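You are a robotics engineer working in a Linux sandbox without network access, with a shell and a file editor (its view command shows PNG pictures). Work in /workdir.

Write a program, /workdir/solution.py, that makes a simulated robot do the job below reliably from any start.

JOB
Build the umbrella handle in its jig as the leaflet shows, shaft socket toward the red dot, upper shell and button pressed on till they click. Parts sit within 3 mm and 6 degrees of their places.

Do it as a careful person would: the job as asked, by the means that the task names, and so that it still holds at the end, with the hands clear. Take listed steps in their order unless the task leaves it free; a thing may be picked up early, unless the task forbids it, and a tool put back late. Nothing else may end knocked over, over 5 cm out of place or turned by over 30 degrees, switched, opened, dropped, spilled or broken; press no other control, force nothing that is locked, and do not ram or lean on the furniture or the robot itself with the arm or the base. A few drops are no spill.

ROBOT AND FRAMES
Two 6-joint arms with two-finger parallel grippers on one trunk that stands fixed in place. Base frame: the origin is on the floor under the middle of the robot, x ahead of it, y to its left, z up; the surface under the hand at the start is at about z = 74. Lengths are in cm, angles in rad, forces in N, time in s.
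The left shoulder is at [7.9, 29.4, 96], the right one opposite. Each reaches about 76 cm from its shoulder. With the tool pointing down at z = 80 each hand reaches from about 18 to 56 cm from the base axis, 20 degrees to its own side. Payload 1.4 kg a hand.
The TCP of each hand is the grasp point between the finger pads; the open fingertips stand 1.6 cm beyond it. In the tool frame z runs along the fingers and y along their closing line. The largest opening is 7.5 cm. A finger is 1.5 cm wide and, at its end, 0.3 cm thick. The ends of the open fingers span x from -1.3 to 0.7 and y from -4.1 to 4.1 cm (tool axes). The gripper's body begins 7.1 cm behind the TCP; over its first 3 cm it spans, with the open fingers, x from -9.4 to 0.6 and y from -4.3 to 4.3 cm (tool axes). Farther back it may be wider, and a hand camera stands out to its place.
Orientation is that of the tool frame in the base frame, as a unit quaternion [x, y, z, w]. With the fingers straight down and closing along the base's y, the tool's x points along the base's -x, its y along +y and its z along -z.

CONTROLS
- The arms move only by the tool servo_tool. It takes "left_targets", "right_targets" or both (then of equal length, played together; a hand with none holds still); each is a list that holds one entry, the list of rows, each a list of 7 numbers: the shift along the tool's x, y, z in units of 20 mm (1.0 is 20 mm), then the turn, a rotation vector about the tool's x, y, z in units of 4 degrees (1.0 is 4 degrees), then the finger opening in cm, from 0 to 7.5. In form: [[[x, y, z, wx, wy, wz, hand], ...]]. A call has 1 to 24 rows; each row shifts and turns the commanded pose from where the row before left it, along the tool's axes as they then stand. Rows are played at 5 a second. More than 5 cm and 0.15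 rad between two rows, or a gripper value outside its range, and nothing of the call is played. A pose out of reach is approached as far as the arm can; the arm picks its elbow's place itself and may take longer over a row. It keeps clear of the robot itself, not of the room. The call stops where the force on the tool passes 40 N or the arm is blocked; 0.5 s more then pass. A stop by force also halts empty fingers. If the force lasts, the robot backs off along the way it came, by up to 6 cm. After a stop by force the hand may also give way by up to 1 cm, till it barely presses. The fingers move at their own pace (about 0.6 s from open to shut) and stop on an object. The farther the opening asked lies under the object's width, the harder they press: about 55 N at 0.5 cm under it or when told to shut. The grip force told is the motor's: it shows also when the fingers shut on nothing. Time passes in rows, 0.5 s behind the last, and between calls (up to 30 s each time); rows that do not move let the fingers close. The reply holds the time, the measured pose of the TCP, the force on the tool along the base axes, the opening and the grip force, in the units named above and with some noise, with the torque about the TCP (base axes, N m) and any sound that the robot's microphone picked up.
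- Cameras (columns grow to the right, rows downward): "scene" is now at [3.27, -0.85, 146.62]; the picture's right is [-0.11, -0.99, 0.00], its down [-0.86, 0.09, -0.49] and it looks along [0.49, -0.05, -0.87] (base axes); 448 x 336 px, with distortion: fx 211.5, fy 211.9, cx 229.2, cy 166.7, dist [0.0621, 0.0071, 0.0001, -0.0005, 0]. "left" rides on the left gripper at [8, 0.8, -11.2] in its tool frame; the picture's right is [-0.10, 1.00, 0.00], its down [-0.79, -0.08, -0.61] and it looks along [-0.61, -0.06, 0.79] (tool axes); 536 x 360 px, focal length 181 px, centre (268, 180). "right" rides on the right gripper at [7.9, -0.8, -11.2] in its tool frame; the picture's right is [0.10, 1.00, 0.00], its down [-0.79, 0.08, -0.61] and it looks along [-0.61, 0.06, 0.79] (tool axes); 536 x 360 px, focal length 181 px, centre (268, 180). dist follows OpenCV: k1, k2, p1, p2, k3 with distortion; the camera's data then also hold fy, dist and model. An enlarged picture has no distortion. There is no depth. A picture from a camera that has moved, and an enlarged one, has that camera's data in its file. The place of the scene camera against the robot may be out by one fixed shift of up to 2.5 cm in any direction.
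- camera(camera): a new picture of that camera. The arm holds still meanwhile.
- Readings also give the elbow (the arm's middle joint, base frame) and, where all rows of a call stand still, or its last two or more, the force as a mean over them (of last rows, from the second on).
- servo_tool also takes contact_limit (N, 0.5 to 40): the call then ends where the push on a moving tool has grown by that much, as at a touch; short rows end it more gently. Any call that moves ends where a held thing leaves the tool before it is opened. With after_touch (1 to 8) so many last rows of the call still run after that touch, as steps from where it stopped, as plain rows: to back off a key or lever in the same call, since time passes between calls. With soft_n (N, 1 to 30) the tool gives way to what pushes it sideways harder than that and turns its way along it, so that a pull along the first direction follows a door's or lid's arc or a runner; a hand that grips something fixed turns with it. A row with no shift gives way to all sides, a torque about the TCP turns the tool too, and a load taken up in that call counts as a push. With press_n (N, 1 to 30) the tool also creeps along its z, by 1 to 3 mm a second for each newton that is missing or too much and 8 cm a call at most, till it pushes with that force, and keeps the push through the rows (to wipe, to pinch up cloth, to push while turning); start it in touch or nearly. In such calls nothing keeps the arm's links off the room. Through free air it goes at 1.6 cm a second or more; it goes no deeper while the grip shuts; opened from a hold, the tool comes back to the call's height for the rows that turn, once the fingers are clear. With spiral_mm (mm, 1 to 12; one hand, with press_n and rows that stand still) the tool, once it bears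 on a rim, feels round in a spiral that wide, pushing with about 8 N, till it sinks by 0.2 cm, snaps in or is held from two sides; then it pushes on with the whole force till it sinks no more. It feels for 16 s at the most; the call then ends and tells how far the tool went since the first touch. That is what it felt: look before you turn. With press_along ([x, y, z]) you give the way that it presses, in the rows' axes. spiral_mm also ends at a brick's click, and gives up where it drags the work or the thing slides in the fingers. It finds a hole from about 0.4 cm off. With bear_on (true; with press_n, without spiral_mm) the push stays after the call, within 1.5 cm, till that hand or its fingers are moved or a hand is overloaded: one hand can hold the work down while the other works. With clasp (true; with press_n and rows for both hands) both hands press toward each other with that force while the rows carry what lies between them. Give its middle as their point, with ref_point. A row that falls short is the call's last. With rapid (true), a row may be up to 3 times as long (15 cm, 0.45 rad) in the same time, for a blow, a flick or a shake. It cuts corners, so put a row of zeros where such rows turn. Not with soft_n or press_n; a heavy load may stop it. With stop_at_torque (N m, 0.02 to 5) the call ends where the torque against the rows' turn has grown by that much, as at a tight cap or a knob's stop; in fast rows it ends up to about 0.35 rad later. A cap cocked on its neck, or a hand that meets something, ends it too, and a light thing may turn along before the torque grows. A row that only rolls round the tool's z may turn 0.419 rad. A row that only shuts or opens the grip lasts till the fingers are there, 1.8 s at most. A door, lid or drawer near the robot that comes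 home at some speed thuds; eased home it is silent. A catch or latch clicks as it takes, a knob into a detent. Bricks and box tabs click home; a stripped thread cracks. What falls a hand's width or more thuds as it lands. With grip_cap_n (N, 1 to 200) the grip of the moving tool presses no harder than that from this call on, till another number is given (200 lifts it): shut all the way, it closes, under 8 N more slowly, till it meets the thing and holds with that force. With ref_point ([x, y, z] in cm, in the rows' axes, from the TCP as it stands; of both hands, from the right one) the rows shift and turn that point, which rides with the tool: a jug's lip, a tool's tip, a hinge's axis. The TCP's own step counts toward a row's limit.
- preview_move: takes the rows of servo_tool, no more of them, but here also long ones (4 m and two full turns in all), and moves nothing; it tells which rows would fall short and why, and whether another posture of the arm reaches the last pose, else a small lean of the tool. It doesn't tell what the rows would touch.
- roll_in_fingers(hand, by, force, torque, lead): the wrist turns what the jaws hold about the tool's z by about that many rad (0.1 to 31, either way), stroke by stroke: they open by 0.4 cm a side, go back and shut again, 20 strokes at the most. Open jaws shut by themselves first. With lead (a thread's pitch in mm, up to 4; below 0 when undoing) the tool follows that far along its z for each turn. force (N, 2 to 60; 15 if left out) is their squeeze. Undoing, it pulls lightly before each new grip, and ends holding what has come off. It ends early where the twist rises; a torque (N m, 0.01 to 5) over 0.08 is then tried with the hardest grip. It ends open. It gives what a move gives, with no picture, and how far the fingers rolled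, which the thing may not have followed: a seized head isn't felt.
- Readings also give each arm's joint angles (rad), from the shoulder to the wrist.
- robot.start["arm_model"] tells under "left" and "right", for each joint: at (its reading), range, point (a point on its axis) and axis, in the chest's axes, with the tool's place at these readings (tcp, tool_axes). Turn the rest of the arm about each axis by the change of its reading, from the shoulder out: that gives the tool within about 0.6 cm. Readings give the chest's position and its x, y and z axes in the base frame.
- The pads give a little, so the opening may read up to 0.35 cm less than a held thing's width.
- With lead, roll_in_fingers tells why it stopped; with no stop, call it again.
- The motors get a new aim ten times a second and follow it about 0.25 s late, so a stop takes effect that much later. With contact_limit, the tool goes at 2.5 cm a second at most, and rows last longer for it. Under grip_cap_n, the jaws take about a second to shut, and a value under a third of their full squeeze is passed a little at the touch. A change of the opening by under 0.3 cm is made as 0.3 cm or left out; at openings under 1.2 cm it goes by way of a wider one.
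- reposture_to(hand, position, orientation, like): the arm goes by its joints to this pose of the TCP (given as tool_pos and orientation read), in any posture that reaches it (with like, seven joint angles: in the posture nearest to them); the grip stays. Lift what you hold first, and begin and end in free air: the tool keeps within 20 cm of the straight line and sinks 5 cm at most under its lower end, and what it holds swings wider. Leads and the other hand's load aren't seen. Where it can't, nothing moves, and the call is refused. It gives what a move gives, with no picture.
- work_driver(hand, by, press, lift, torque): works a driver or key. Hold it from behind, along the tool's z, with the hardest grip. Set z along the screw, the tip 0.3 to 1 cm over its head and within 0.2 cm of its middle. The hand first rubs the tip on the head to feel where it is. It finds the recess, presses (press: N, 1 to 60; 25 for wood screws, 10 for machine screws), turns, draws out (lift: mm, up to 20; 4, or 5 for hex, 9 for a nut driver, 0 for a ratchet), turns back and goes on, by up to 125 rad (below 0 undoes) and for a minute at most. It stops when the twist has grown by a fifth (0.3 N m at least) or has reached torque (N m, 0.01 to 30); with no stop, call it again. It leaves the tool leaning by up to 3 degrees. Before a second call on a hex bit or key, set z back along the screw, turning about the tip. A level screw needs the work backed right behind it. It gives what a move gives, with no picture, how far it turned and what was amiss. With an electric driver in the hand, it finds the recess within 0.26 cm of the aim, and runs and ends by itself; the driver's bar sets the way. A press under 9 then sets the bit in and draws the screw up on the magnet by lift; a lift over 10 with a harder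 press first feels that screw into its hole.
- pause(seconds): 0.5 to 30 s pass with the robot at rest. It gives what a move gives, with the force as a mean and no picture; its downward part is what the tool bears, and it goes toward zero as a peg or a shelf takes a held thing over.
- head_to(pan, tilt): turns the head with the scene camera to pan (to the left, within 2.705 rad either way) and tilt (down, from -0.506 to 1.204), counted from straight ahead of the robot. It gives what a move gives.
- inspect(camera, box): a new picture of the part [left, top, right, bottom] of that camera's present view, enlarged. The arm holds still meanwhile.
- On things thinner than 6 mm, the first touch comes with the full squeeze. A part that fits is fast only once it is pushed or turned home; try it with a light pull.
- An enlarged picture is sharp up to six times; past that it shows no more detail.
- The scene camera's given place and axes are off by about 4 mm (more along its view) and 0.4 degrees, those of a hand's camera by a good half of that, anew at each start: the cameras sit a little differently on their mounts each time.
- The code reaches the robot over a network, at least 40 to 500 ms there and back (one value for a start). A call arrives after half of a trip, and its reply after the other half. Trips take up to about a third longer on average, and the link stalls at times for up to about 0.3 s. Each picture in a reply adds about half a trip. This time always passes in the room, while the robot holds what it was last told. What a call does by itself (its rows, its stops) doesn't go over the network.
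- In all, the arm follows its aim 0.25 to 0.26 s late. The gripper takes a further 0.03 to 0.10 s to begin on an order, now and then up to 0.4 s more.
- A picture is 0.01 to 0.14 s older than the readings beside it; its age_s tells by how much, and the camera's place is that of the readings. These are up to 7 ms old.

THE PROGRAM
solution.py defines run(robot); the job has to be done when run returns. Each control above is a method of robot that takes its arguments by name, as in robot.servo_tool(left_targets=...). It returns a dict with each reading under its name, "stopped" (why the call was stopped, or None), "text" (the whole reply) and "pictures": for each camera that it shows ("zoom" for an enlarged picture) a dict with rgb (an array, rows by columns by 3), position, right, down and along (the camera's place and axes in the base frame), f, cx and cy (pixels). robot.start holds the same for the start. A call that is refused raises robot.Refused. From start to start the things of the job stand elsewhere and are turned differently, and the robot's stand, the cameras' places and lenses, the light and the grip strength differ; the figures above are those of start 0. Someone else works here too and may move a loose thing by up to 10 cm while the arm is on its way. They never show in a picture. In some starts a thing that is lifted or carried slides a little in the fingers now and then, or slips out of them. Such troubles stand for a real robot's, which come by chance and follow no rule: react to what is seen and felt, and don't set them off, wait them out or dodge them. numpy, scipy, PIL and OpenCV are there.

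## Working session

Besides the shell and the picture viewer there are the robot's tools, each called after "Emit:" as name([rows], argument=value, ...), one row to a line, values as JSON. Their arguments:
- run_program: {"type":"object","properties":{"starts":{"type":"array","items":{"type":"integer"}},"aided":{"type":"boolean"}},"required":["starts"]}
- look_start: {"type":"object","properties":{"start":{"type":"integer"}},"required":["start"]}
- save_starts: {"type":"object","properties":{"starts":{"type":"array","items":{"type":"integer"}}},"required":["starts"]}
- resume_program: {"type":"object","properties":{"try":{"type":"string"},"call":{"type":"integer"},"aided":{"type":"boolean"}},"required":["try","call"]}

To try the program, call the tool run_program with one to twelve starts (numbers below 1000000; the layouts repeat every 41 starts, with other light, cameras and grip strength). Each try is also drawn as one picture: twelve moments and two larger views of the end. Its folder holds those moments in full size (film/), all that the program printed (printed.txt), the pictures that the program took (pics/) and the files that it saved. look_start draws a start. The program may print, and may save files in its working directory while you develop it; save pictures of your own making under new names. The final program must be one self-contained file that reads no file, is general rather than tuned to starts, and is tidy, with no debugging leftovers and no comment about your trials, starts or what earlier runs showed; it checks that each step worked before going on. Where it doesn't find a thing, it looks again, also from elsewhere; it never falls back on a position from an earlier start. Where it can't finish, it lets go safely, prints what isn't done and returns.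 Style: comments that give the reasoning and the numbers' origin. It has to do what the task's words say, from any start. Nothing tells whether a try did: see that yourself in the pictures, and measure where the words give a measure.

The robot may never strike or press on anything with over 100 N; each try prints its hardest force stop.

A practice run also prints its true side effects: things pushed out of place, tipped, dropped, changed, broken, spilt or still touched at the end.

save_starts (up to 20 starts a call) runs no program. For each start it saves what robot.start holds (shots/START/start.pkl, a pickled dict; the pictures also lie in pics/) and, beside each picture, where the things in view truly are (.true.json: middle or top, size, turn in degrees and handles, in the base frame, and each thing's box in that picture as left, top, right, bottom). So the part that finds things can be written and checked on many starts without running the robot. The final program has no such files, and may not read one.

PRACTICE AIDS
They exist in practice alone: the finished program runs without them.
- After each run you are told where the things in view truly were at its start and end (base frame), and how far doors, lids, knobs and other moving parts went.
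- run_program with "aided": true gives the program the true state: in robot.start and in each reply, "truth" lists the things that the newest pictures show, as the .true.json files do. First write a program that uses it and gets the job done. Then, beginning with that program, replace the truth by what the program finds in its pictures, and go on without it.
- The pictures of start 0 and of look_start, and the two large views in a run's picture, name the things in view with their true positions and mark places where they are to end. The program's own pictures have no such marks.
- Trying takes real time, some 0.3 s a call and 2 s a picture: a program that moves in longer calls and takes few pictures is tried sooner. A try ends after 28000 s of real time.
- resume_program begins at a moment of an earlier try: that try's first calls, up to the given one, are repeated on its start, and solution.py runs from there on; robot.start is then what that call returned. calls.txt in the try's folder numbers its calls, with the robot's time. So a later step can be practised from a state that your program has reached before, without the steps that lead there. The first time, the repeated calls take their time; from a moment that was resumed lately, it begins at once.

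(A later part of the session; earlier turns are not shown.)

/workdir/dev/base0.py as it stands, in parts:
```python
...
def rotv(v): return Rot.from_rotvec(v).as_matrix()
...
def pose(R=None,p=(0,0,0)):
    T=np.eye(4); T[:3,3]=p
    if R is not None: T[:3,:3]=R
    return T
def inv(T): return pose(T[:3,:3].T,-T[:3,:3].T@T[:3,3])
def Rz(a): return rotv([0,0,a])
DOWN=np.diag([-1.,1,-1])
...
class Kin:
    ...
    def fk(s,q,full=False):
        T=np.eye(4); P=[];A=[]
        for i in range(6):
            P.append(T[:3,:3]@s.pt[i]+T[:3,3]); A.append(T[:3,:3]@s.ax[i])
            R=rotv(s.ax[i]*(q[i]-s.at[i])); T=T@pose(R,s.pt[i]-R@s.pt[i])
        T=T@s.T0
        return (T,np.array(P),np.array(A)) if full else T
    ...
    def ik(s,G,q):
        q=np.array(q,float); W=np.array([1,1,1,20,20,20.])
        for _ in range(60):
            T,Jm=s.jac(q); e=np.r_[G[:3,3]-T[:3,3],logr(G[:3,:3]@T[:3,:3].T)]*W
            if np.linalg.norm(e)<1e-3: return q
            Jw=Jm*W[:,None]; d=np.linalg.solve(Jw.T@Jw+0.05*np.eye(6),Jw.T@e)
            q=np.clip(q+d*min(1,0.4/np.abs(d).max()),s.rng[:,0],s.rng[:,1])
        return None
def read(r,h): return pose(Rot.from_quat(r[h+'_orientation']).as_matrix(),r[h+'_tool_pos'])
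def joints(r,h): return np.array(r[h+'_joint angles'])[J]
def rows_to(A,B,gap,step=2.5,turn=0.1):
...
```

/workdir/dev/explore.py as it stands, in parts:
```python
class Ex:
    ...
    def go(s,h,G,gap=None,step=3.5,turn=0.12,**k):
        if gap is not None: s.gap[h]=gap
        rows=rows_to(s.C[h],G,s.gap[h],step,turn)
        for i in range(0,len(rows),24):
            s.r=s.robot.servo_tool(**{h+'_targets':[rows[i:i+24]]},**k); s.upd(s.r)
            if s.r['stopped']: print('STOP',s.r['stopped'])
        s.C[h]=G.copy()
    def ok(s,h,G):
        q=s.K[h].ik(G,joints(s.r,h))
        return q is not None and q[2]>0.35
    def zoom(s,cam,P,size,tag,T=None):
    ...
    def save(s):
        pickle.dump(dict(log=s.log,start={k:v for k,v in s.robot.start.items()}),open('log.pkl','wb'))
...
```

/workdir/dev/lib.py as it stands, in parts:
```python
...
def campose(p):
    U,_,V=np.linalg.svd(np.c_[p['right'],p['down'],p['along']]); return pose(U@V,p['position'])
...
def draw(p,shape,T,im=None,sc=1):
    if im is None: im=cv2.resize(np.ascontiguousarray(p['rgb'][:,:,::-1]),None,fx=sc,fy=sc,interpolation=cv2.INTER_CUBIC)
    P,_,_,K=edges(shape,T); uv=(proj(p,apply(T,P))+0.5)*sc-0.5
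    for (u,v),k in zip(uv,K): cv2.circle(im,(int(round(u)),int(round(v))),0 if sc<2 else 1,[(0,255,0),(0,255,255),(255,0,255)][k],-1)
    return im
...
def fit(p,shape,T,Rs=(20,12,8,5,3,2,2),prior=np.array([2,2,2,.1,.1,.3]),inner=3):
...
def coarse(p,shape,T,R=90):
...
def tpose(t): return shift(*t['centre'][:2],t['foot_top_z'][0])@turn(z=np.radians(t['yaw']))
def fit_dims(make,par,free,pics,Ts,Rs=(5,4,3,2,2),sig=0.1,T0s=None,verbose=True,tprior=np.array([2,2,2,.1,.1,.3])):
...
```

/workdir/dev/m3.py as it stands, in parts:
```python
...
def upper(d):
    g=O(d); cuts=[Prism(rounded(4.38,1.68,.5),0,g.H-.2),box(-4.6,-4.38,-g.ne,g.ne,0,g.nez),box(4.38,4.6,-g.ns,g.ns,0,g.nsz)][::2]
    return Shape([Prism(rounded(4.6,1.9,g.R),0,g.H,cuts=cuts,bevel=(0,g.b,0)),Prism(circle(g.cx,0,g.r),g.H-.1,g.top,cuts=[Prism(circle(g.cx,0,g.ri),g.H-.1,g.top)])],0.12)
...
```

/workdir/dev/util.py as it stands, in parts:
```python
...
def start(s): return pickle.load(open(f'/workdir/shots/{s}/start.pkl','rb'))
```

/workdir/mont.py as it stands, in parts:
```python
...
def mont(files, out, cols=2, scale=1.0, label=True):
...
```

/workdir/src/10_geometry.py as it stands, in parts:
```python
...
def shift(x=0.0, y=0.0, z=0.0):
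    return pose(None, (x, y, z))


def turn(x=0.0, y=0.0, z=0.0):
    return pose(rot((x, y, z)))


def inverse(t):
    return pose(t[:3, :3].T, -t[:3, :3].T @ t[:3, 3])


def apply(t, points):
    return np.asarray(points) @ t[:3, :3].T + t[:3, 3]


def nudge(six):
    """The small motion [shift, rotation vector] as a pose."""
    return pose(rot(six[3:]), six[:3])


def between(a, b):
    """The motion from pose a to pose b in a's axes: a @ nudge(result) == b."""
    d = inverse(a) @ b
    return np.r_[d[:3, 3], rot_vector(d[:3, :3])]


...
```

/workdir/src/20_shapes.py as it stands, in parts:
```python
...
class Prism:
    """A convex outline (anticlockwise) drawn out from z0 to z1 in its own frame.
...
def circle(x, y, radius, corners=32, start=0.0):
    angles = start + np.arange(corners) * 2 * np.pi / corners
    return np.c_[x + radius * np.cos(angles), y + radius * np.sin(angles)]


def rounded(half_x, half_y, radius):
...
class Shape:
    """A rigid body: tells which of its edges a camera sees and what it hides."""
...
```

View /workdir/tmp/a.png

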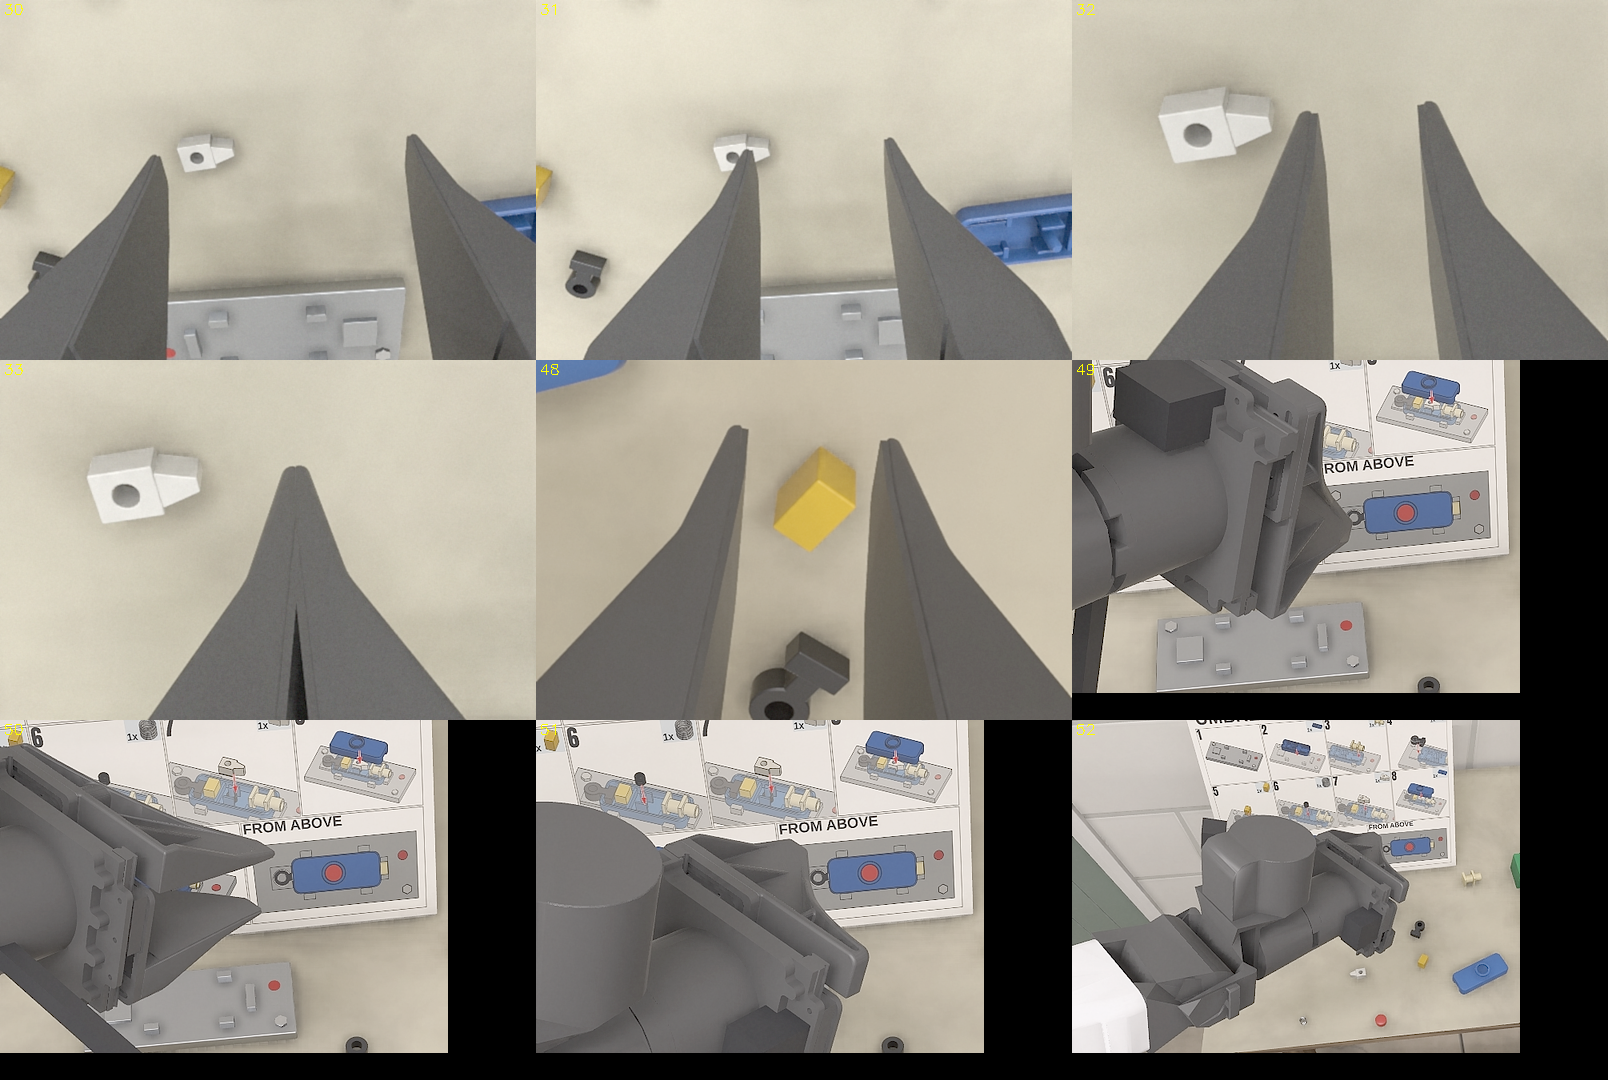

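```bash
cd /workdir/dev && cat > shapes_dev.py <<'E'
from lib import *
def O(d): return type('o',(),d)
def jig(d):
    g=O(d); P=[box(-g.hx,g.hx2,-g.hy,g.hy,-g.t,0,bevel=g.b),box(g.e0,g.e1,-g.ey,g.ey,-.1,g.ez,bevel=g.b2),box(g.p0,g.p1,-g.py,g.py,-.1,g.pz,bevel=g.b2),
      Prism(circle(g.dx,g.dy,g.dr),-.1,0.025),Prism(circle(-g.bx,g.by,g.br,6,np.pi/6),-.1,g.bz),Prism(circle(g.bx2,-g.by,g.br,6,np.pi/6),-.1,g.bz)]
    P+=[box(a*g.l0,a*g.l1,s*g.ly0,s*g.ly1,-.1,g.lz,bevel=g.b2) for a in(1,-1) for s in(1,-1)]
    return Shape(P,0.15)
jpar=dict(hx=8.5,hx2=8.5,hy=3.5,t=1.0,b=0.08,b2=0.06,e0=4.68,e1=5.35,ey=1.2,ez=0.6,p0=-6.85,p1=-4.68,py=1.2,pz=0.2,dx=7.0,dy=1.3,dr=0.5,bx=7.4,bx2=7.4,by=2.5,br=0.55,bz=0.25,l0=2.45,l1=3.65,ly0=1.97,ly1=2.57,lz=0.6)
def lower_shell():
    cuts=[Prism(rounded(4.38,1.68,.55),.2,1.2),box(-4.6,-4.38,-.46,.46,.2,1.2),box(4.38,4.6,-.76,.76,.56,1.2)]
    P=[Prism(rounded(4.6,1.9,.7),0,1.2,cuts=cuts,bevel=(.2,0,0)),Prism(circle(-.3,0,.3,24),0.1,2.33)]
    b=.04; P+=[box(-3.35,-3.11,-1.7,1.7,0.1,.97,bevel=b),box(-1.81,-1.57,-1.7,1.7,0.1,.97,bevel=b)]
    for s in (1,-1):
        P+=[box(-3.11,-1.81,s*.96,s*1.16,0.1,.97,bevel=b),box(-.88,.28,s*.76,s*.96,0.1,1.58,bevel=b),box(1.67,1.92,s*.8,s*1.7,0.1,.97,bevel=b),box(1.92,4.2,s*1.06,s*1.26,0.1,.97,bevel=b)]
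    return Shape(P,0.12)
def acquire(p,sh,T0,R=100,prior=np.array([2,2,2,.03,.03,.1])):
    best=None
    for k in (0.94,1,1.06):
        T=T0.copy(); T[:3,3]*=k
        try: T,q=fit(p,sh,coarse(p,sh,T,R),Rs=(12,8,5,3,2,2),prior=prior)
        except Exception as e: continue
        if best is None or q[0]>best[1][0]: best=T,q
    return best
E
cat > m5.py <<'E'
from shapes_dev import *
pics=[];Ts=[];T0s=[]; sh=jig(jpar)
for run in ('006_start0','006_start41'):
    L=pickle.load(open(f'/workdir/runs/{run}/log.pkl','rb'))['log']
    for i,l in enumerate(L):
        if l['tag']=='jig':
            p=l['pic']; T0=inverse(campose(p))@shift(53.5,8,75)@turn(z=-np.pi/2)
            T,q=acquire(p,sh,T0,50); print(i,np.round(q,2),between(T0,T))
            if q[0]>0.4: pics.append(p);Ts.append(T);T0s.append(T0)
par,Ts=fit_dims(jig,jpar,[k for k in jpar if k not in('hx','hx2')],pics,Ts,Rs=(4,3,3,2,2),T0s=T0s,sig=0.2)
sh=jig(par); pickle.dump(par,open('jig.pkl','wb'))
mont([draw(pics[k],sh,Ts[k],sc=1.5) for k in (0,3,20,24)],'/workdir/tmp/a.png',2)
E
time python m5.py
```

```text
0 [0.56 0.25] [ 2.277  0.652  0.677  0.029 -0.017 -0.016]
1 [0.49 0.36] [ 1.754  1.011  0.444  0.017 -0.024 -0.018]
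2 [0.75 0.43] [ 1.948  0.888  0.512  0.059 -0.003 -0.011]
3 [0.6 0.3] [ 1.981  1.377  0.021  0.016 -0.016 -0.017]
4 [0.63 0.36] [ 1.164  0.734  0.634  0.038  0.005 -0.004]
5 [0.74 0.19] [ 1.642  0.774  0.301  0.065  0.003 -0.012]
6 [0.59 0.28] [ 1.301  1.039  0.14  -0.019  0.001 -0.009]
7 [0.34 0.09] [ 0.082 -0.154  2.443  0.102 -0.021 -0.032]
8 [0.48 0.38] [ 1.801  1.154  0.291  0.014 -0.028 -0.02 ]
9 [0.67 0.22] [ 1.341  0.748  0.391  0.061 -0.004 -0.01 ]
10 [0.44 0.22] [ 2.024  2.095 -0.275  0.011 -0.014 -0.021]
11 [0.46 0.25] [ 1.923  2.    -0.246  0.005 -0.016 -0.021]
12 [0.5  0.15] [ 1.081  1.868 -0.528  0.046 -0.003 -0.014]
13 [0.56 0.17] [ 1.883  0.556  0.854  0.048 -0.014 -0.017]
14 [0.46 0.42] [ 1.894  1.071  0.522  0.017 -0.03  -0.018]
15 [0.57 0.36] [ 1.516  0.839  0.734  0.039 -0.005 -0.008]
16 [0.36 0.07] [-0.874 -0.594  3.044  0.098 -0.023 -0.023]
17 [0.42 0.39] [ 1.34   1.577  0.194 -0.02  -0.04  -0.043]
0 [0.62 0.26] [ 2.112  0.944  0.192  0.042 -0.014 -0.003]
1 [0.34 0.15] [-1.518  1.094 -0.088  0.042 -0.014 -0.002]
2 [0.42 0.38] [ 2.091  1.652 -0.289 -0.007 -0.045 -0.035]
3 [0.61 0.21] [ 2.155  1.217 -0.419  0.02  -0.015 -0.01 ]
4 [0.42 0.39] [ 1.831  1.694 -0.36   0.005 -0.037 -0.024]
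5 [0.43 0.39] [ 2.103  1.539 -0.481  0.007 -0.035 -0.03 ]
6 [0.58 0.27] [ 1.739  1.182 -0.296 -0.017 -0.003 -0.007]
7 [0.34 0.12] [ 2.09   1.691  0.125  0.037 -0.001 -0.003]
8 [0.31 0.12] [-1.334  1.089 -0.276  0.037 -0.011 -0.009]
9 [0.43 0.23] [ 1.912  1.78  -0.719  0.031 -0.013 -0.009]
10 [0.39 0.35] [ 1.761  1.758 -0.142 -0.016 -0.045 -0.037]
11 [0.72 0.39] [ 1.816  1.022  0.024  0.058 -0.007 -0.006]
12 [0.72 0.23] [ 1.87   0.988  0.032  0.065 -0.008 -0.009]
13 [0.54 0.2 ] [ 1.729  0.634  0.357  0.042 -0.016 -0.011]
14 [0.35 0.09] [-1.437  1.159 -0.199  0.043 -0.014 -0.003]
15 [0.46 0.37] [ 2.009  1.613 -0.2   -0.014 -0.021 -0.013]
16 [0.41 0.07] [ 2.783 -0.715  3.026  0.078 -0.026 -0.019]
17 [0.68 0.4 ] [ 1.817  1.03   0.065  0.059 -0.004 -0.003]
inl 0.81 med 0.23 hy=3.512(0.007) t=1.115(0.019) b=0.358(0.032) b2=0.004(0.022) e0=4.582(0.013) e1=5.302(0.011) ey=1.144(0.010) ez=0.563(0.016) p0=-6.821(0.009) p1=-4.656(0.008) py=1.214(0.008) pz=0.015(0.015) dx=6.887(0.018) dy=1.156(0.015) dr=0.468(0.009) bx=7.320(0.008) bx2=7.291(0.013) by=2.340(0.009) br=0.530(0.006) bz=0.203(0.014) l0=2.436(0.007) l1=3.546(0.007) ly0=1.995(0.010) ly1=2.523(0.009) lz=0.583(0.015)
real	0m58.574s
user	0m50.175s
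sys	0m4.086s
```

View /workdir/tmp/a.png

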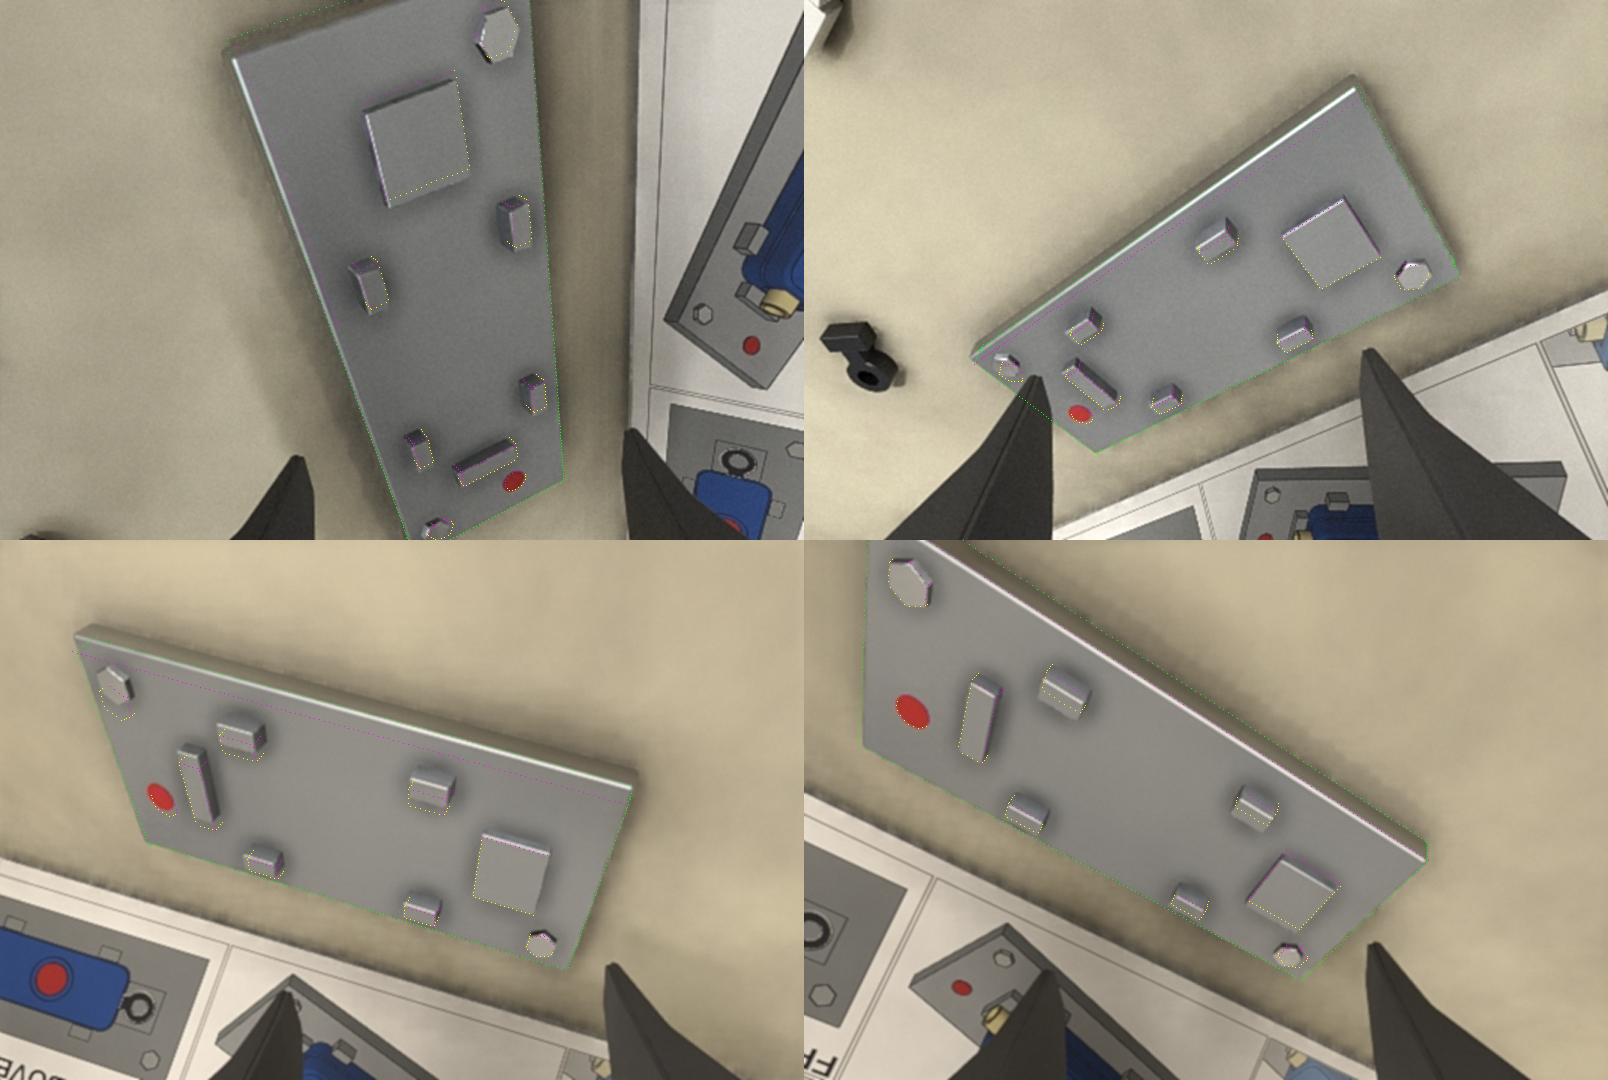

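```bash
cd /workdir/dev && sed -i 's/P=\[box(-g.hx,g.hx2,-g.hy,g.hy,-g.t,0,bevel=g.b)/P=[box(-g.hx,g.hx2,-g.hy,g.hy,-0.03,0)/; s/,-.1,g\./,-.02,g./g; s/,-.1,0.025/,-.02,0.025/' shapes_dev.py && sed -i 's/^jpar=.*/jpar=dict(hx=8.5,hx2=8.5,hy=3.5,b2=0.06,e0=4.68,e1=5.35,ey=1.2,ez=0.6,p0=-6.85,p1=-4.68,py=1.2,pz=0.2,dx=7.0,dy=1.2,dr=0.5,bx=7.4,bx2=7.4,by=2.4,br=0.55,bz=0.25,l0=2.45,l1=3.65,ly0=1.97,ly1=2.57,lz=0.6)/' shapes_dev.py && sed -i 's/shift(53.5,8,75)/shift(54.3,7.0,75)/; s/acquire(p,sh,T0,50)/acquire(p,sh,T0,30)/; s/; print(i,np.round(q,2),between(T0,T))/; print(np.round(q[0],2),end=" ")/' m5.py && cat >> m5.py <<'E'
pickle.dump((par,Ts,[p['position'] for p in pics]),open('jig.pkl','wb'))
for T,T0 in zip(Ts,T0s): print(between(T0,T))
E
time python m5.py
```

```text
0.59 0.65 0.76 0.72 0.77 0.76 0.61 0.68 0.66 0.67 0.73 0.74 0.74 0.58 0.69 0.73 0.71 0.73 0.58 0.61 0.74 0.76 0.76 0.77 0.69 0.69 0.68 0.72 0.73 0.73 0.74 0.53 0.59 0.72 0.7 0.71 inl 0.94 med 0.18 hy=3.582(0.003) b2=-0.064(0.014) e0=4.698(0.007) e1=5.390(0.006) ey=1.168(0.007) ez=0.606(0.008) p0=-6.803(0.005) p1=-4.697(0.005) py=1.195(0.005) pz=0.398(0.006) dx=7.077(0.007) dy=1.273(0.007) dr=0.490(0.004) bx=7.336(0.005) bx2=7.329(0.006) by=2.512(0.004) br=0.544(0.003) bz=0.337(0.006) l0=2.457(0.004) l1=3.566(0.004) ly0=1.989(0.005) ly1=2.592(0.005) lz=0.801(0.006)
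[ 1.437 -0.193  0.547  0.032 -0.012 -0.014]
[ 1.016  0.112  0.361  0.029 -0.008 -0.009]
[ 0.931  0.154  0.441  0.03  -0.004 -0.013]
[ 0.824  0.255  0.193  0.032 -0.007 -0.012]
[ 0.446  0.222  0.266  0.033  0.001 -0.008]
[ 0.639  0.087  0.18   0.031  0.002 -0.013]
[ 0.289  0.037  0.057  0.028  0.001 -0.009]
[ 0.828  0.032  0.521  0.035  0.    -0.012]
[ 1.005  0.205  0.236  0.031 -0.01  -0.013]
[ 0.396  0.048  0.294  0.028  0.    -0.007]
[ 0.504  0.095  0.412  0.031 -0.002 -0.009]
[ 0.501  0.11   0.356  0.031 -0.001 -0.007]
[ 0.634  0.025  0.366  0.029  0.001 -0.011]
[ 1.363 -0.253  0.368  0.035 -0.008 -0.018]
[ 1.094  0.073  0.52   0.031 -0.009 -0.009]
[ 0.761  0.269  0.431  0.03  -0.005 -0.009]
[ 0.426  0.092  0.423  0.034 -0.    -0.005]
[ 0.444  0.09   0.348  0.033  0.002 -0.006]
[ 1.158  0.093  0.107  0.036 -0.014 -0.003]
[ 1.113  0.161 -0.014  0.033 -0.012 -0.001]
[ 1.112  0.22  -0.047  0.033 -0.005 -0.007]
[ 1.019  0.144 -0.279  0.033 -0.008 -0.007]
[ 0.817  0.33  -0.107  0.031 -0.002 -0.002]
[ 1.083  0.19  -0.222  0.031  0.001 -0.009]
[ 0.728  0.18  -0.36   0.027 -0.    -0.005]
[ 1.076  0.163  0.039  0.034 -0.003 -0.005]
[ 1.269  0.09  -0.172  0.035 -0.012 -0.01 ]
[ 0.697  0.243 -0.139  0.03  -0.001 -0.001]
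[ 0.86   0.302  0.     0.032 -0.004 -0.003]
[ 0.83   0.306 -0.051  0.031 -0.003 -0.002]
[ 0.911  0.269 -0.044  0.03  -0.001 -0.005]
[ 1.3   -0.191 -0.136  0.048 -0.005 -0.013]
[ 0.975  0.1    0.046  0.028 -0.017 -0.005]
[ 0.953  0.329 -0.029  0.033 -0.006 -0.003]
[ 0.801  0.291  0.044  0.032 -0.003 -0.   ]
[ 0.829  0.298  0.007  0.031 -0.003 -0.002]
real	1m10.989s
user	0m56.570s
sys	0m4.459s
```

```bash
cd /workdir/dev && cat > m6.py <<'E'
from shapes_dev import *
par,Ts,pos=pickle.load(open('jig.pkl','rb')); low=lower_shell()
import m3
up=m3.upper(dict(H=1.53,ne=.46,nez=.1,ns=.76,nsz=.8,R=.68,b=.3,cx=-.3,r=1.22,ri=.945,top=1.97))
out={}
for run in ('006_start0','006_start41'):
    D=pickle.load(open(f'/workdir/runs/{run}/log.pkl','rb')); obs=[]
    for i,l in enumerate(D['log']):
        p=l['pic']; T=None
        if l['tag']=='jig':
            k=[j for j,x in enumerate(pos) if np.allclose(x,p['position'])]
            T=Ts[k[0]]; W=shift(54.4,6.2,75)@turn(z=-np.pi/2); q=(1,)
        elif 'shell' in l['tag']:
            W=tpose(l['truth'][l['tag']]); T,q=acquire(p,low if 'lower' in l['tag'] else up,inverse(campose(p))@W,60); print(np.round(q[0],2),end=' ')
        if T is not None: obs.append(dict(tag=l['tag'],h=l['cam'],T=T,W=W,cam=campose(p),r=l['r'],q=q[0]))
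    out[run]=(obs,D['start']['arm_model'])
pickle.dump(out,open('obs.pkl','wb'))
E
python m6.py; cat > m7.py <<'E'
from lib import *
from base0 import Kin,read,joints
from scipy.optimize import least_squares
out=pickle.load(open('obs.pkl','rb'))
def grav(K,q):
    T,P,A=K.fk(q,True); g=np.array([0,0,-9.81]); tau=np.zeros(6)
    pts=[((P[1]+P[2])/2,1.4,1),((P[2]+P[3])/2,1.0,2),(P[4],0.45,3),(P[5],0.4,4),(apply(T,[-4,0,-10]),0.6,5)]
    for x,m,j in pts:
        for i in range(j+1): tau[i]+=A[i]@np.cross(x-P[i],m*g)/100
    return tau
for run,(obs,am) in out.items():
  for h in ('left','right'):
    K=Kin(am[h]); ob=[o for o in obs if o['h']==h and o['q']>0.6]; keys=sorted({(o['tag'],*o['W'][:3,3].round(1)) for o in ob})
    for o in ob: o['qq']=joints(o['r'],h); o['tau']=grav(K,o['qq']); o['k']=keys.index((o['tag'],*o['W'][:3,3].round(1)))
    for flex in (1e-6,0.03):
        def res(x,raw=False):
            R=[]
            for o in ob:
                dq=x[:6]+x[6:12]*o['tau']; E=K.fk(o['qq']+dq)@inverse(K.fk(o['qq']))
                w=x[18+4*o['k']:22+4*o['k']]; W=o['W']@shift(*w[:3])@turn(z=w[3])
                R.append(between(inverse(E@o['cam']@nudge(x[12:18]))@W,o['T']))
            R=np.array(R)
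            if raw: return R
            pw=np.concatenate([[3,3,.3,.1] if k[0]=='jig' else [.03,.03,.02,.005] for k in keys])
            return np.r_[(R/[.05,.05,.05,.003,.003,.003]).ravel(),x[:6]/0.04,x[6:12]/flex,x[12:15]/.2,x[15:18]/.004,x[18:]/pw]
        s=least_squares(res,np.zeros(18+4*len(keys)),loss='soft_l1'); x=s.x; R=res(x,True)
        print(run,h,len(ob),'flex',flex,'rms',np.sqrt((R**2).mean(0))*[1,1,1,57,57,57]); print('   off',np.degrees(x[:6]),'flex',x[6:12]*57.3,'mount',x[12:18]*[1,1,1,57,57,57],'obj',x[18:].reshape(-1,4)[-1])
    if run=='006_start0' and h=='left':
        for o,r in zip(ob,R): print(o['tag'][:6],r*[1,1,1,57,57,57],o['tau'])
E
python m7.py
```

```text
0.85 0.56 0.81 0.82 0.72 0.74 0.82 0.8 0.83 0.68 0.82 0.8 0.86 0.93 0.71 0.89 0.89 0.88 0.91 0.88 0.88 0.81 0.91 0.9 0.79 0.72 0.82 0.78 0.66 0.67 0.72 0.82 0.62 0.62 0.73 0.5 0.85 0.93 0.69 0.89 0.83 0.89 0.86 0.86 0.89 0.77 0.93 0.91 006_start0 left 29 flex 1e-06 rms [0.147 0.222 0.209 0.388 0.434 0.169]
   off [-0.184  0.108  0.423  0.988 -0.438  0.403] flex [ 0. -0. -0.  0. -0.  0.] mount [-0.163 -0.13  -0.226  0.224 -0.023  0.018] obj [-0.307 -1.043 -0.106 -0.004]
006_start0 left 29 flex 0.03 rms [0.161 0.218 0.205 0.336 0.464 0.168]
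   off [-0.352  0.488  0.237  1.275 -0.35   0.441] flex [-0.    -0.002 -0.246  1.173 -0.307  0.577] mount [-0.161 -0.319 -0.034  0.233 -0.1   -0.036] obj [-0.305 -0.659 -0.038 -0.   ]
jig [ 0.095 -0.094 -0.104  0.001  0.115 -0.121] [ 0.    10.092  5.069  0.921 -0.06   0.011]
jig [-0.095 -0.02  -0.077 -0.119 -0.014  0.147] [ 0.    11.204  5.305  0.753  0.004  0.005]
jig [ 0.089 -0.041  0.044  0.049 -0.008 -0.082] [ 0.    11.137  5.306  0.664 -0.07   0.002]
jig [-0.025 -0.01  -0.018  0.256 -0.262 -0.034] [ 0.    12.085  5.263  0.463  0.068 -0.002]
jig [-0.021  0.051  0.034  0.003 -0.125  0.048] [ 0.    10.965  5.256  0.744  0.092 -0.008]
jig [ 0.183 -0.1   -0.039 -0.117 -0.084 -0.278] [ 0.    10.931  5.285  0.755  0.092 -0.008]
jig [-0.065  0.073 -0.028 -0.007 -0.224  0.077] [ 0.    11.483  5.188  0.578  0.085 -0.007]
jig [ 0.179 -0.055  0.02   0.095  0.185 -0.194] [ 0.    10.727  5.141  0.84  -0.035 -0.004]
jig [ 0.014 -0.037 -0.032  0.123 -0.256 -0.104] [ 0.    12.163  5.36   0.585  0.046  0.   ]
jig [-0.09   0.133  0.029  0.038 -0.067  0.179] [ 0.    11.463  5.169  0.59  -0.028 -0.005]
jig [-0.016  0.033  0.015 -0.109 -0.098 -0.01 ] [ 0.    10.641  5.126  0.795  0.011 -0.006]
jig [-0.015  0.031 -0.044 -0.156 -0.072  0.081] [ 0.    10.548  5.148  0.805  0.014 -0.007]
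jig [ 0.137  0.001  0.028 -0.049  0.036 -0.091] [ 0.    10.665  5.278  0.74  -0.04  -0.006]
jig [ 0.039 -0.009  0.133  0.807  0.067 -0.255] [ 0.    12.065  5.151  0.439 -0.062  0.004]
jig [-0.076  0.007  0.077  0.051  0.031  0.142] [ 0.    11.418  5.25   0.732 -0.033  0.006]
jig [-0.073  0.04   0.085  0.03  -0.077  0.125] [ 0.    11.405  5.323  0.639 -0.021  0.001]
jig [-0.007  0.018 -0.014 -0.171 -0.095  0.135] [ 0.    10.116  4.978  0.924  0.081 -0.011]
jig [ 0.012 -0.01  -0.087 -0.217  0.034  0.066] [ 0.    10.08   5.032  0.942  0.082 -0.011]
blue l [ 0.717  1.14  -1.058  1.151 -2.285 -0.522] [ 0.     8.985  4.54   0.339 -0.069  0.004]
blue l [-0.26  -0.019  0.045  0.008  0.627  0.368] [ 0.     7.284  4.423  0.73  -0.029  0.008]
blue l [-0.113 -0.086 -0.041 -0.179 -0.318  0.135] [ 0.    11.354  4.838  0.103  0.056 -0.002]
blue l [-0.009 -0.033  0.051  0.226  0.083 -0.031] [ 0.     8.668  4.726  0.68  -0.051 -0.001]
blue l [ 0.065 -0.051  0.015  0.086  0.202  0.002] [ 0.     8.589  4.719  0.679 -0.052 -0.001]
blue l [-0.087 -0.089 -0.009 -0.32  -0.116  0.154] [ 0.    11.364  4.799  0.037  0.069 -0.002]
blue l [ 0.034 -0.008  0.1    0.105  0.251 -0.096] [0.    9.309 4.687 0.453 0.02  0.003]
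blue l [-0.054 -0.065  0.009  0.487 -0.104  0.029] [ 0.    10.906  4.824  0.082  0.046 -0.002]
blue l [-0.003  0.051 -0.126  0.742  0.291  0.049] [ 0.     8.871  4.787  0.757 -0.055 -0.003]
blue l [ 0.039  0.014 -0.019 -0.02  -0.08  -0.064] [0.    9.699 4.689 0.3   0.035 0.001]
blue l [ 0.02   0.046 -0.004 -0.247 -0.026 -0.059] [0.    9.668 4.704 0.307 0.035 0.002]
006_start0 right 12 flex 1e-06 rms [0.109 0.146 0.099 0.38  0.22  0.142]
   off [-0.285 -0.05  -0.257  2.363  1.078  0.108] flex [ 0. -0. -0.  0. -0.  0.] mount [-0.054  0.019 -0.231  0.468 -0.089 -0.042] obj [ 0.004  0.487  0.004 -0.019]
006_start0 right 12 flex 0.03 rms [0.125 0.057 0.096 0.195 0.305 0.147]
   off [-0.399  1.915 -1.304  2.685  1.018 -0.646] flex [ 0.    -0.124 -0.137  0.934 -1.577  0.183] mount [ 0.024 -0.068 -0.239  0.398  0.013 -0.004] obj [ 0.004  0.013 -0.002 -0.007]
006_start41 left 29 flex 1e-06 rms [0.117 0.081 0.133 0.502 0.243 0.197]
   off [-0.449  0.758 -0.308  1.123 -0.387  0.053] flex [-0. -0.  0.  0.  0.  0.] mount [ 0.008  0.297 -0.557  0.159 -0.026 -0.024] obj [-0.458 -0.687 -0.206  0.002]
006_start41 left 29 flex 0.03 rms [0.112 0.079 0.135 0.412 0.274 0.196]
   off [-0.679  0.465 -1.686  1.221 -0.255  0.16 ] flex [-0.    -0.003  0.176  1.029  0.613  0.27 ] mount [ 0.014  0.045 -0.245  0.188 -0.074 -0.07 ] obj [-0.617 -0.461 -0.174  0.008]
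006_start41 right 12 flex 1e-06 rms [0.102 0.159 0.103 0.418 0.282 0.186]
   off [-0.241  0.101 -0.358  2.331  0.953  0.193] flex [-0. -0. -0.  0. -0.  0.] mount [ 0.009  0.1   -0.138  0.282  0.089  0.064] obj [ 0.004  0.494  0.003 -0.017]
006_start41 right 12 flex 0.03 rms [0.122 0.06  0.109 0.291 0.349 0.187]
   off [-0.378  1.602 -0.989  2.669  0.899 -0.498] flex [-0.    -0.097 -0.223  1.279 -1.26   0.075] mount [ 0.107 -0.024 -0.024  0.341  0.198  0.077] obj [ 0.004  0.014 -0.002 -0.007]
```

```bash
cd /workdir && cat dev/base0.py dev/explore.py > solution.py; cat >> solution.py <<'E'
def run(robot):
    E=Ex(robot); rng=np.random.default_rng(1); h='left'; K=E.K[h]; rec=[]
    def note(tag,G=None): rec.append(dict(tag=tag,C=E.C[h].copy(),T=read(E.r,h),q=joints(E.r,h),F=E.r[h+'_ft_force'],t=E.r['clock'],G=G))
    def path(Ps):
        rows=[];A=E.C[h]
        for P in Ps: rows+=rows_to(A,P,E.gap[h]); A=P
        E.r=robot.servo_tool(left_targets=[rows]); E.C[h]=A.copy()
    G0=pose(Rz(-0.8)@rotv([0,-0.35,0])@DOWN,[50,8,82])
    E.go(h,G0); q0=K.ik(G0,joints(E.r,h)); print(q0)
    for j in range(6):
        q=q0.copy(); off=inv(K.fk(q0))@G0
        for sg in [1]*12+[-1]*16:
            q[j]+=0.0012*sg*(1.5 if j in(1,2) else 1); path([K.fk(q)@off]); note(f'j{j}')
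        E.go(h,G0)
    for n in range(8):
        G=pose(None,rng.uniform(-1,1,3))@G0; E.go(h,G); note('A',G)
        for k in range(6):
            path([pose(None,G[:3,3]-read(E.r,h)[:3,3])@E.C[h]]); note('A',G)
    for n in range(8):
        G=pose(None,rng.uniform(-1,1,3))@G0; q=K.ik(G,q0); off=inv(K.fk(q))@G
        amp=np.array([1,1.6,-2,1.6,1,1])*0.008
        Ps=[]
        for k in range(8): Ps+=[K.fk(q+amp*(-0.75)**k)@off]*2
        path(Ps+[G]); note('B',G)
    for n in range(5):
        G=pose(None,rng.uniform(-1,1,3))@G0; A=G.copy()
        for k in range(4):
            q=K.ik(A,q0); off=inv(K.fk(q))@A; qa=K.ik(pose(None,[0,0,0.8])@A,q); qa[[0,4,5]]+=0.012
            path([K.fk(qa)@off]*3+[K.fk((qa+q)/2)@off,K.fk((qa+3*q)/4)@off,A]); note('C',G)
            A=pose(None,G[:3,3]-read(E.r,h)[:3,3])@A
    pickle.dump((rec,robot.start['arm_model']),open('rec.pkl','wb'))
    if robot.start['left_tool_pos'][0]>33.5 and robot.start['left_tool_pos'][0]<33.7:
        E.go(h,pose(DOWN,[38,6,90]),gap=2.0)
        for yaw in (0,-1.57,0.8):
            E.go(h,pose(Rz(yaw)@DOWN,[38,6,90]))
            if yaw==0:
                R=Rz(1.3)@rotv([0,-0.85,0])@DOWN; G=pose(R,np.array([38,6,92])-R@np.array([-1,0,11])); print(E.ok('right',G),G[:3,3]); E.go('right',G)
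            E.zoom('right',[38,6,91],90,'side'); E.zoom('right',[38,6,97],260,'side')
        E.save()
E
```

```text
(no output)
```

Emit:
run_program(starts=[0,19])

```text
start 0: the program ran to its end; ended at 266 s after 270 calls; force stops 0; side effects: none; picture: runs/007_start0/film.png
truly, at the start (base frame, cm): blue lower shell middle [39.1, 14.7, 75.2], turned -83.0 degrees; cream shaft socket middle [57.9, -17.4, 75.0], turned -81.0 degrees; steel spring middle [32.9, 13.7, 74.4], turned 82.0 degrees; white catch middle [40.3, 4.7, 74.5], turned 95.0 degrees; yellow lock block middle [41.3, -6.4, 74.8], turned -122.0 degrees; black strap eye middle [48.1, -6.3, 74.5], turned 150.0 degrees; blue upper shell middle [38.1, -15.7, 75.0], turned 112.0 degrees; red button middle [31.6, 1.4, 74.6], turned -105.0 degrees; small brown carton left bottom flap middle [39.0, -51.5, 74.9], turned to 0.0 degrees (shut 90.0, open 0.0); blue parts box middle [38.0, -31.0, 76.0], turned -86.0 degrees; small brown carton front bottom flap middle [38.6, -55.0, 74.2], turned to 0.0 degrees (shut 90.0, open 0.0); small brown carton left wall middle [48.0, -51.5, 74.9], turned to 2.0 degrees (shut 90.0, open 0.0); yellow parts box middle [48.0, -31.0, 76.0], turned -93.0 degrees; small brown carton back bottom flap middle [38.6, -72.0, 75.2], turned to 0.0 degrees (shut 90.0, open 0.0); small brown carton left top flap middle [57.0, -51.5, 74.9], turned to 0.0 degrees (shut 90.0, open 0.0); small brown carton front top flap middle [57.4, -55.0, 74.2], turned to 0.0 degrees (shut 90.0, open 0.0)
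truly, at the end (base frame, cm): blue lower shell middle [39.1, 14.7, 75.2], turned -83.0 degrees; cream shaft socket middle [57.9, -17.4, 75.0], turned -81.0 degrees; steel spring middle [32.9, 13.7, 74.4], turned 82.0 degrees; white catch middle [40.3, 4.7, 74.5], turned 95.0 degrees; yellow lock block middle [41.3, -6.4, 74.8], turned -122.0 degrees; black strap eye middle [48.1, -6.3, 74.5], turned 150.0 degrees; blue upper shell middle [38.1, -15.7, 75.0], turned 112.0 degrees; red button middle [31.6, 1.4, 74.6], turned -105.0 degrees; blue parts box middle [38.0, -31.0, 76.0], turned -86.0 degrees; yellow parts box middle [48.0, -31.0, 76.0], turned -93.0 degrees; leaflet middle [70.9, 6.2, 87.3], turned -89.0 degrees; green parts box middle [58.0, -31.0, 76.0], turned -88.0 degrees
truly, parts that move: small brown carton left bottom flap turns from 90 (shut) to 0 (open) degrees: 0 at the start, 0 to 0 on the way, 0 at the end; small brown carton front bottom flap turns from 90 (shut) to 0 (open) degrees: 0 at the start, 0 to 0 on the way, 0 at the end; small brown carton left wall turns from 90 (shut) to 0 (open) degrees: 2 at the start, 2 to 2 on the way, 2 at the end; small brown carton back bottom flap turns from 90 (shut) to 0 (open) degrees: 0 at the start, 0 to 0 on the way, 0 at the end; small brown carton left top flap turns from 90 (shut) to 0 (open) degrees: 0 at the start, 0 to 0 on the way, 0 at the end; small brown carton front top flap turns from 90 (shut) to 0 (open) degrees: 0 at the start, 0 to 0 on the way, 0 at the end
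[ 0.453  0.822  1.305  0.684  1.454 -0.328]
True [35.613 -2.599 98.509]

start 19: the program ran to its end; ended at 243 s after 259 calls; force stops 0; side effects: none; picture: runs/007_start19/film.png
truly, at the start (base frame, cm): blue lower shell middle [51.9, 20.8, 75.2], turned 0.0 degrees; cream shaft socket middle [41.3, 23.0, 75.0], turned -30.0 degrees; steel spring middle [36.2, -8.8, 74.4], turned -20.0 degrees; white catch middle [49.6, -8.0, 74.5], turned 104.0 degrees; yellow lock block middle [34.9, 14.5, 74.8], turned 50.0 degrees; black strap eye middle [43.5, -6.0, 74.5], turned 40.0 degrees; blue upper shell middle [54.7, -16.1, 75.0], turned 74.0 degrees; red button middle [47.1, 13.5, 74.6], turned -89.0 degrees; blue parts box middle [38.0, -31.0, 76.0], turned -86.0 degrees; yellow parts box middle [48.0, -31.0, 76.0], turned -93.0 degrees; green parts box middle [58.0, -31.0, 76.0], turned -88.0 degrees; leaflet middle [74.1, 6.4, 87.3], turned -88.0 degrees
truly, at the end (base frame, cm): blue lower shell middle [51.9, 20.8, 75.2], turned 0.0 degrees; cream shaft socket middle [41.3, 23.0, 75.0], turned -30.0 degrees; steel spring middle [36.2, -8.8, 74.4], turned -20.0 degrees; white catch middle [49.6, -8.0, 74.5], turned 104.0 degrees; yellow lock block middle [34.9, 14.5, 74.8], turned 50.0 degrees; black strap eye middle [43.5, -6.0, 74.5], turned 40.0 degrees; blue upper shell middle [54.7, -16.1, 75.0], turned 74.0 degrees; red button middle [47.1, 13.5, 74.6], turned -89.0 degrees; leaflet middle [74.1, 6.4, 87.3], turned -88.0 degrees; blue parts box middle [38.0, -31.0, 76.0], turned -86.0 degrees; yellow parts box middle [48.0, -31.0, 76.0], turned -93.0 degrees; green parts box middle [58.0, -31.0, 76.0], turned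 -88.0 degrees
[ 0.453  0.822  1.305  0.684  1.454 -0.328]
```

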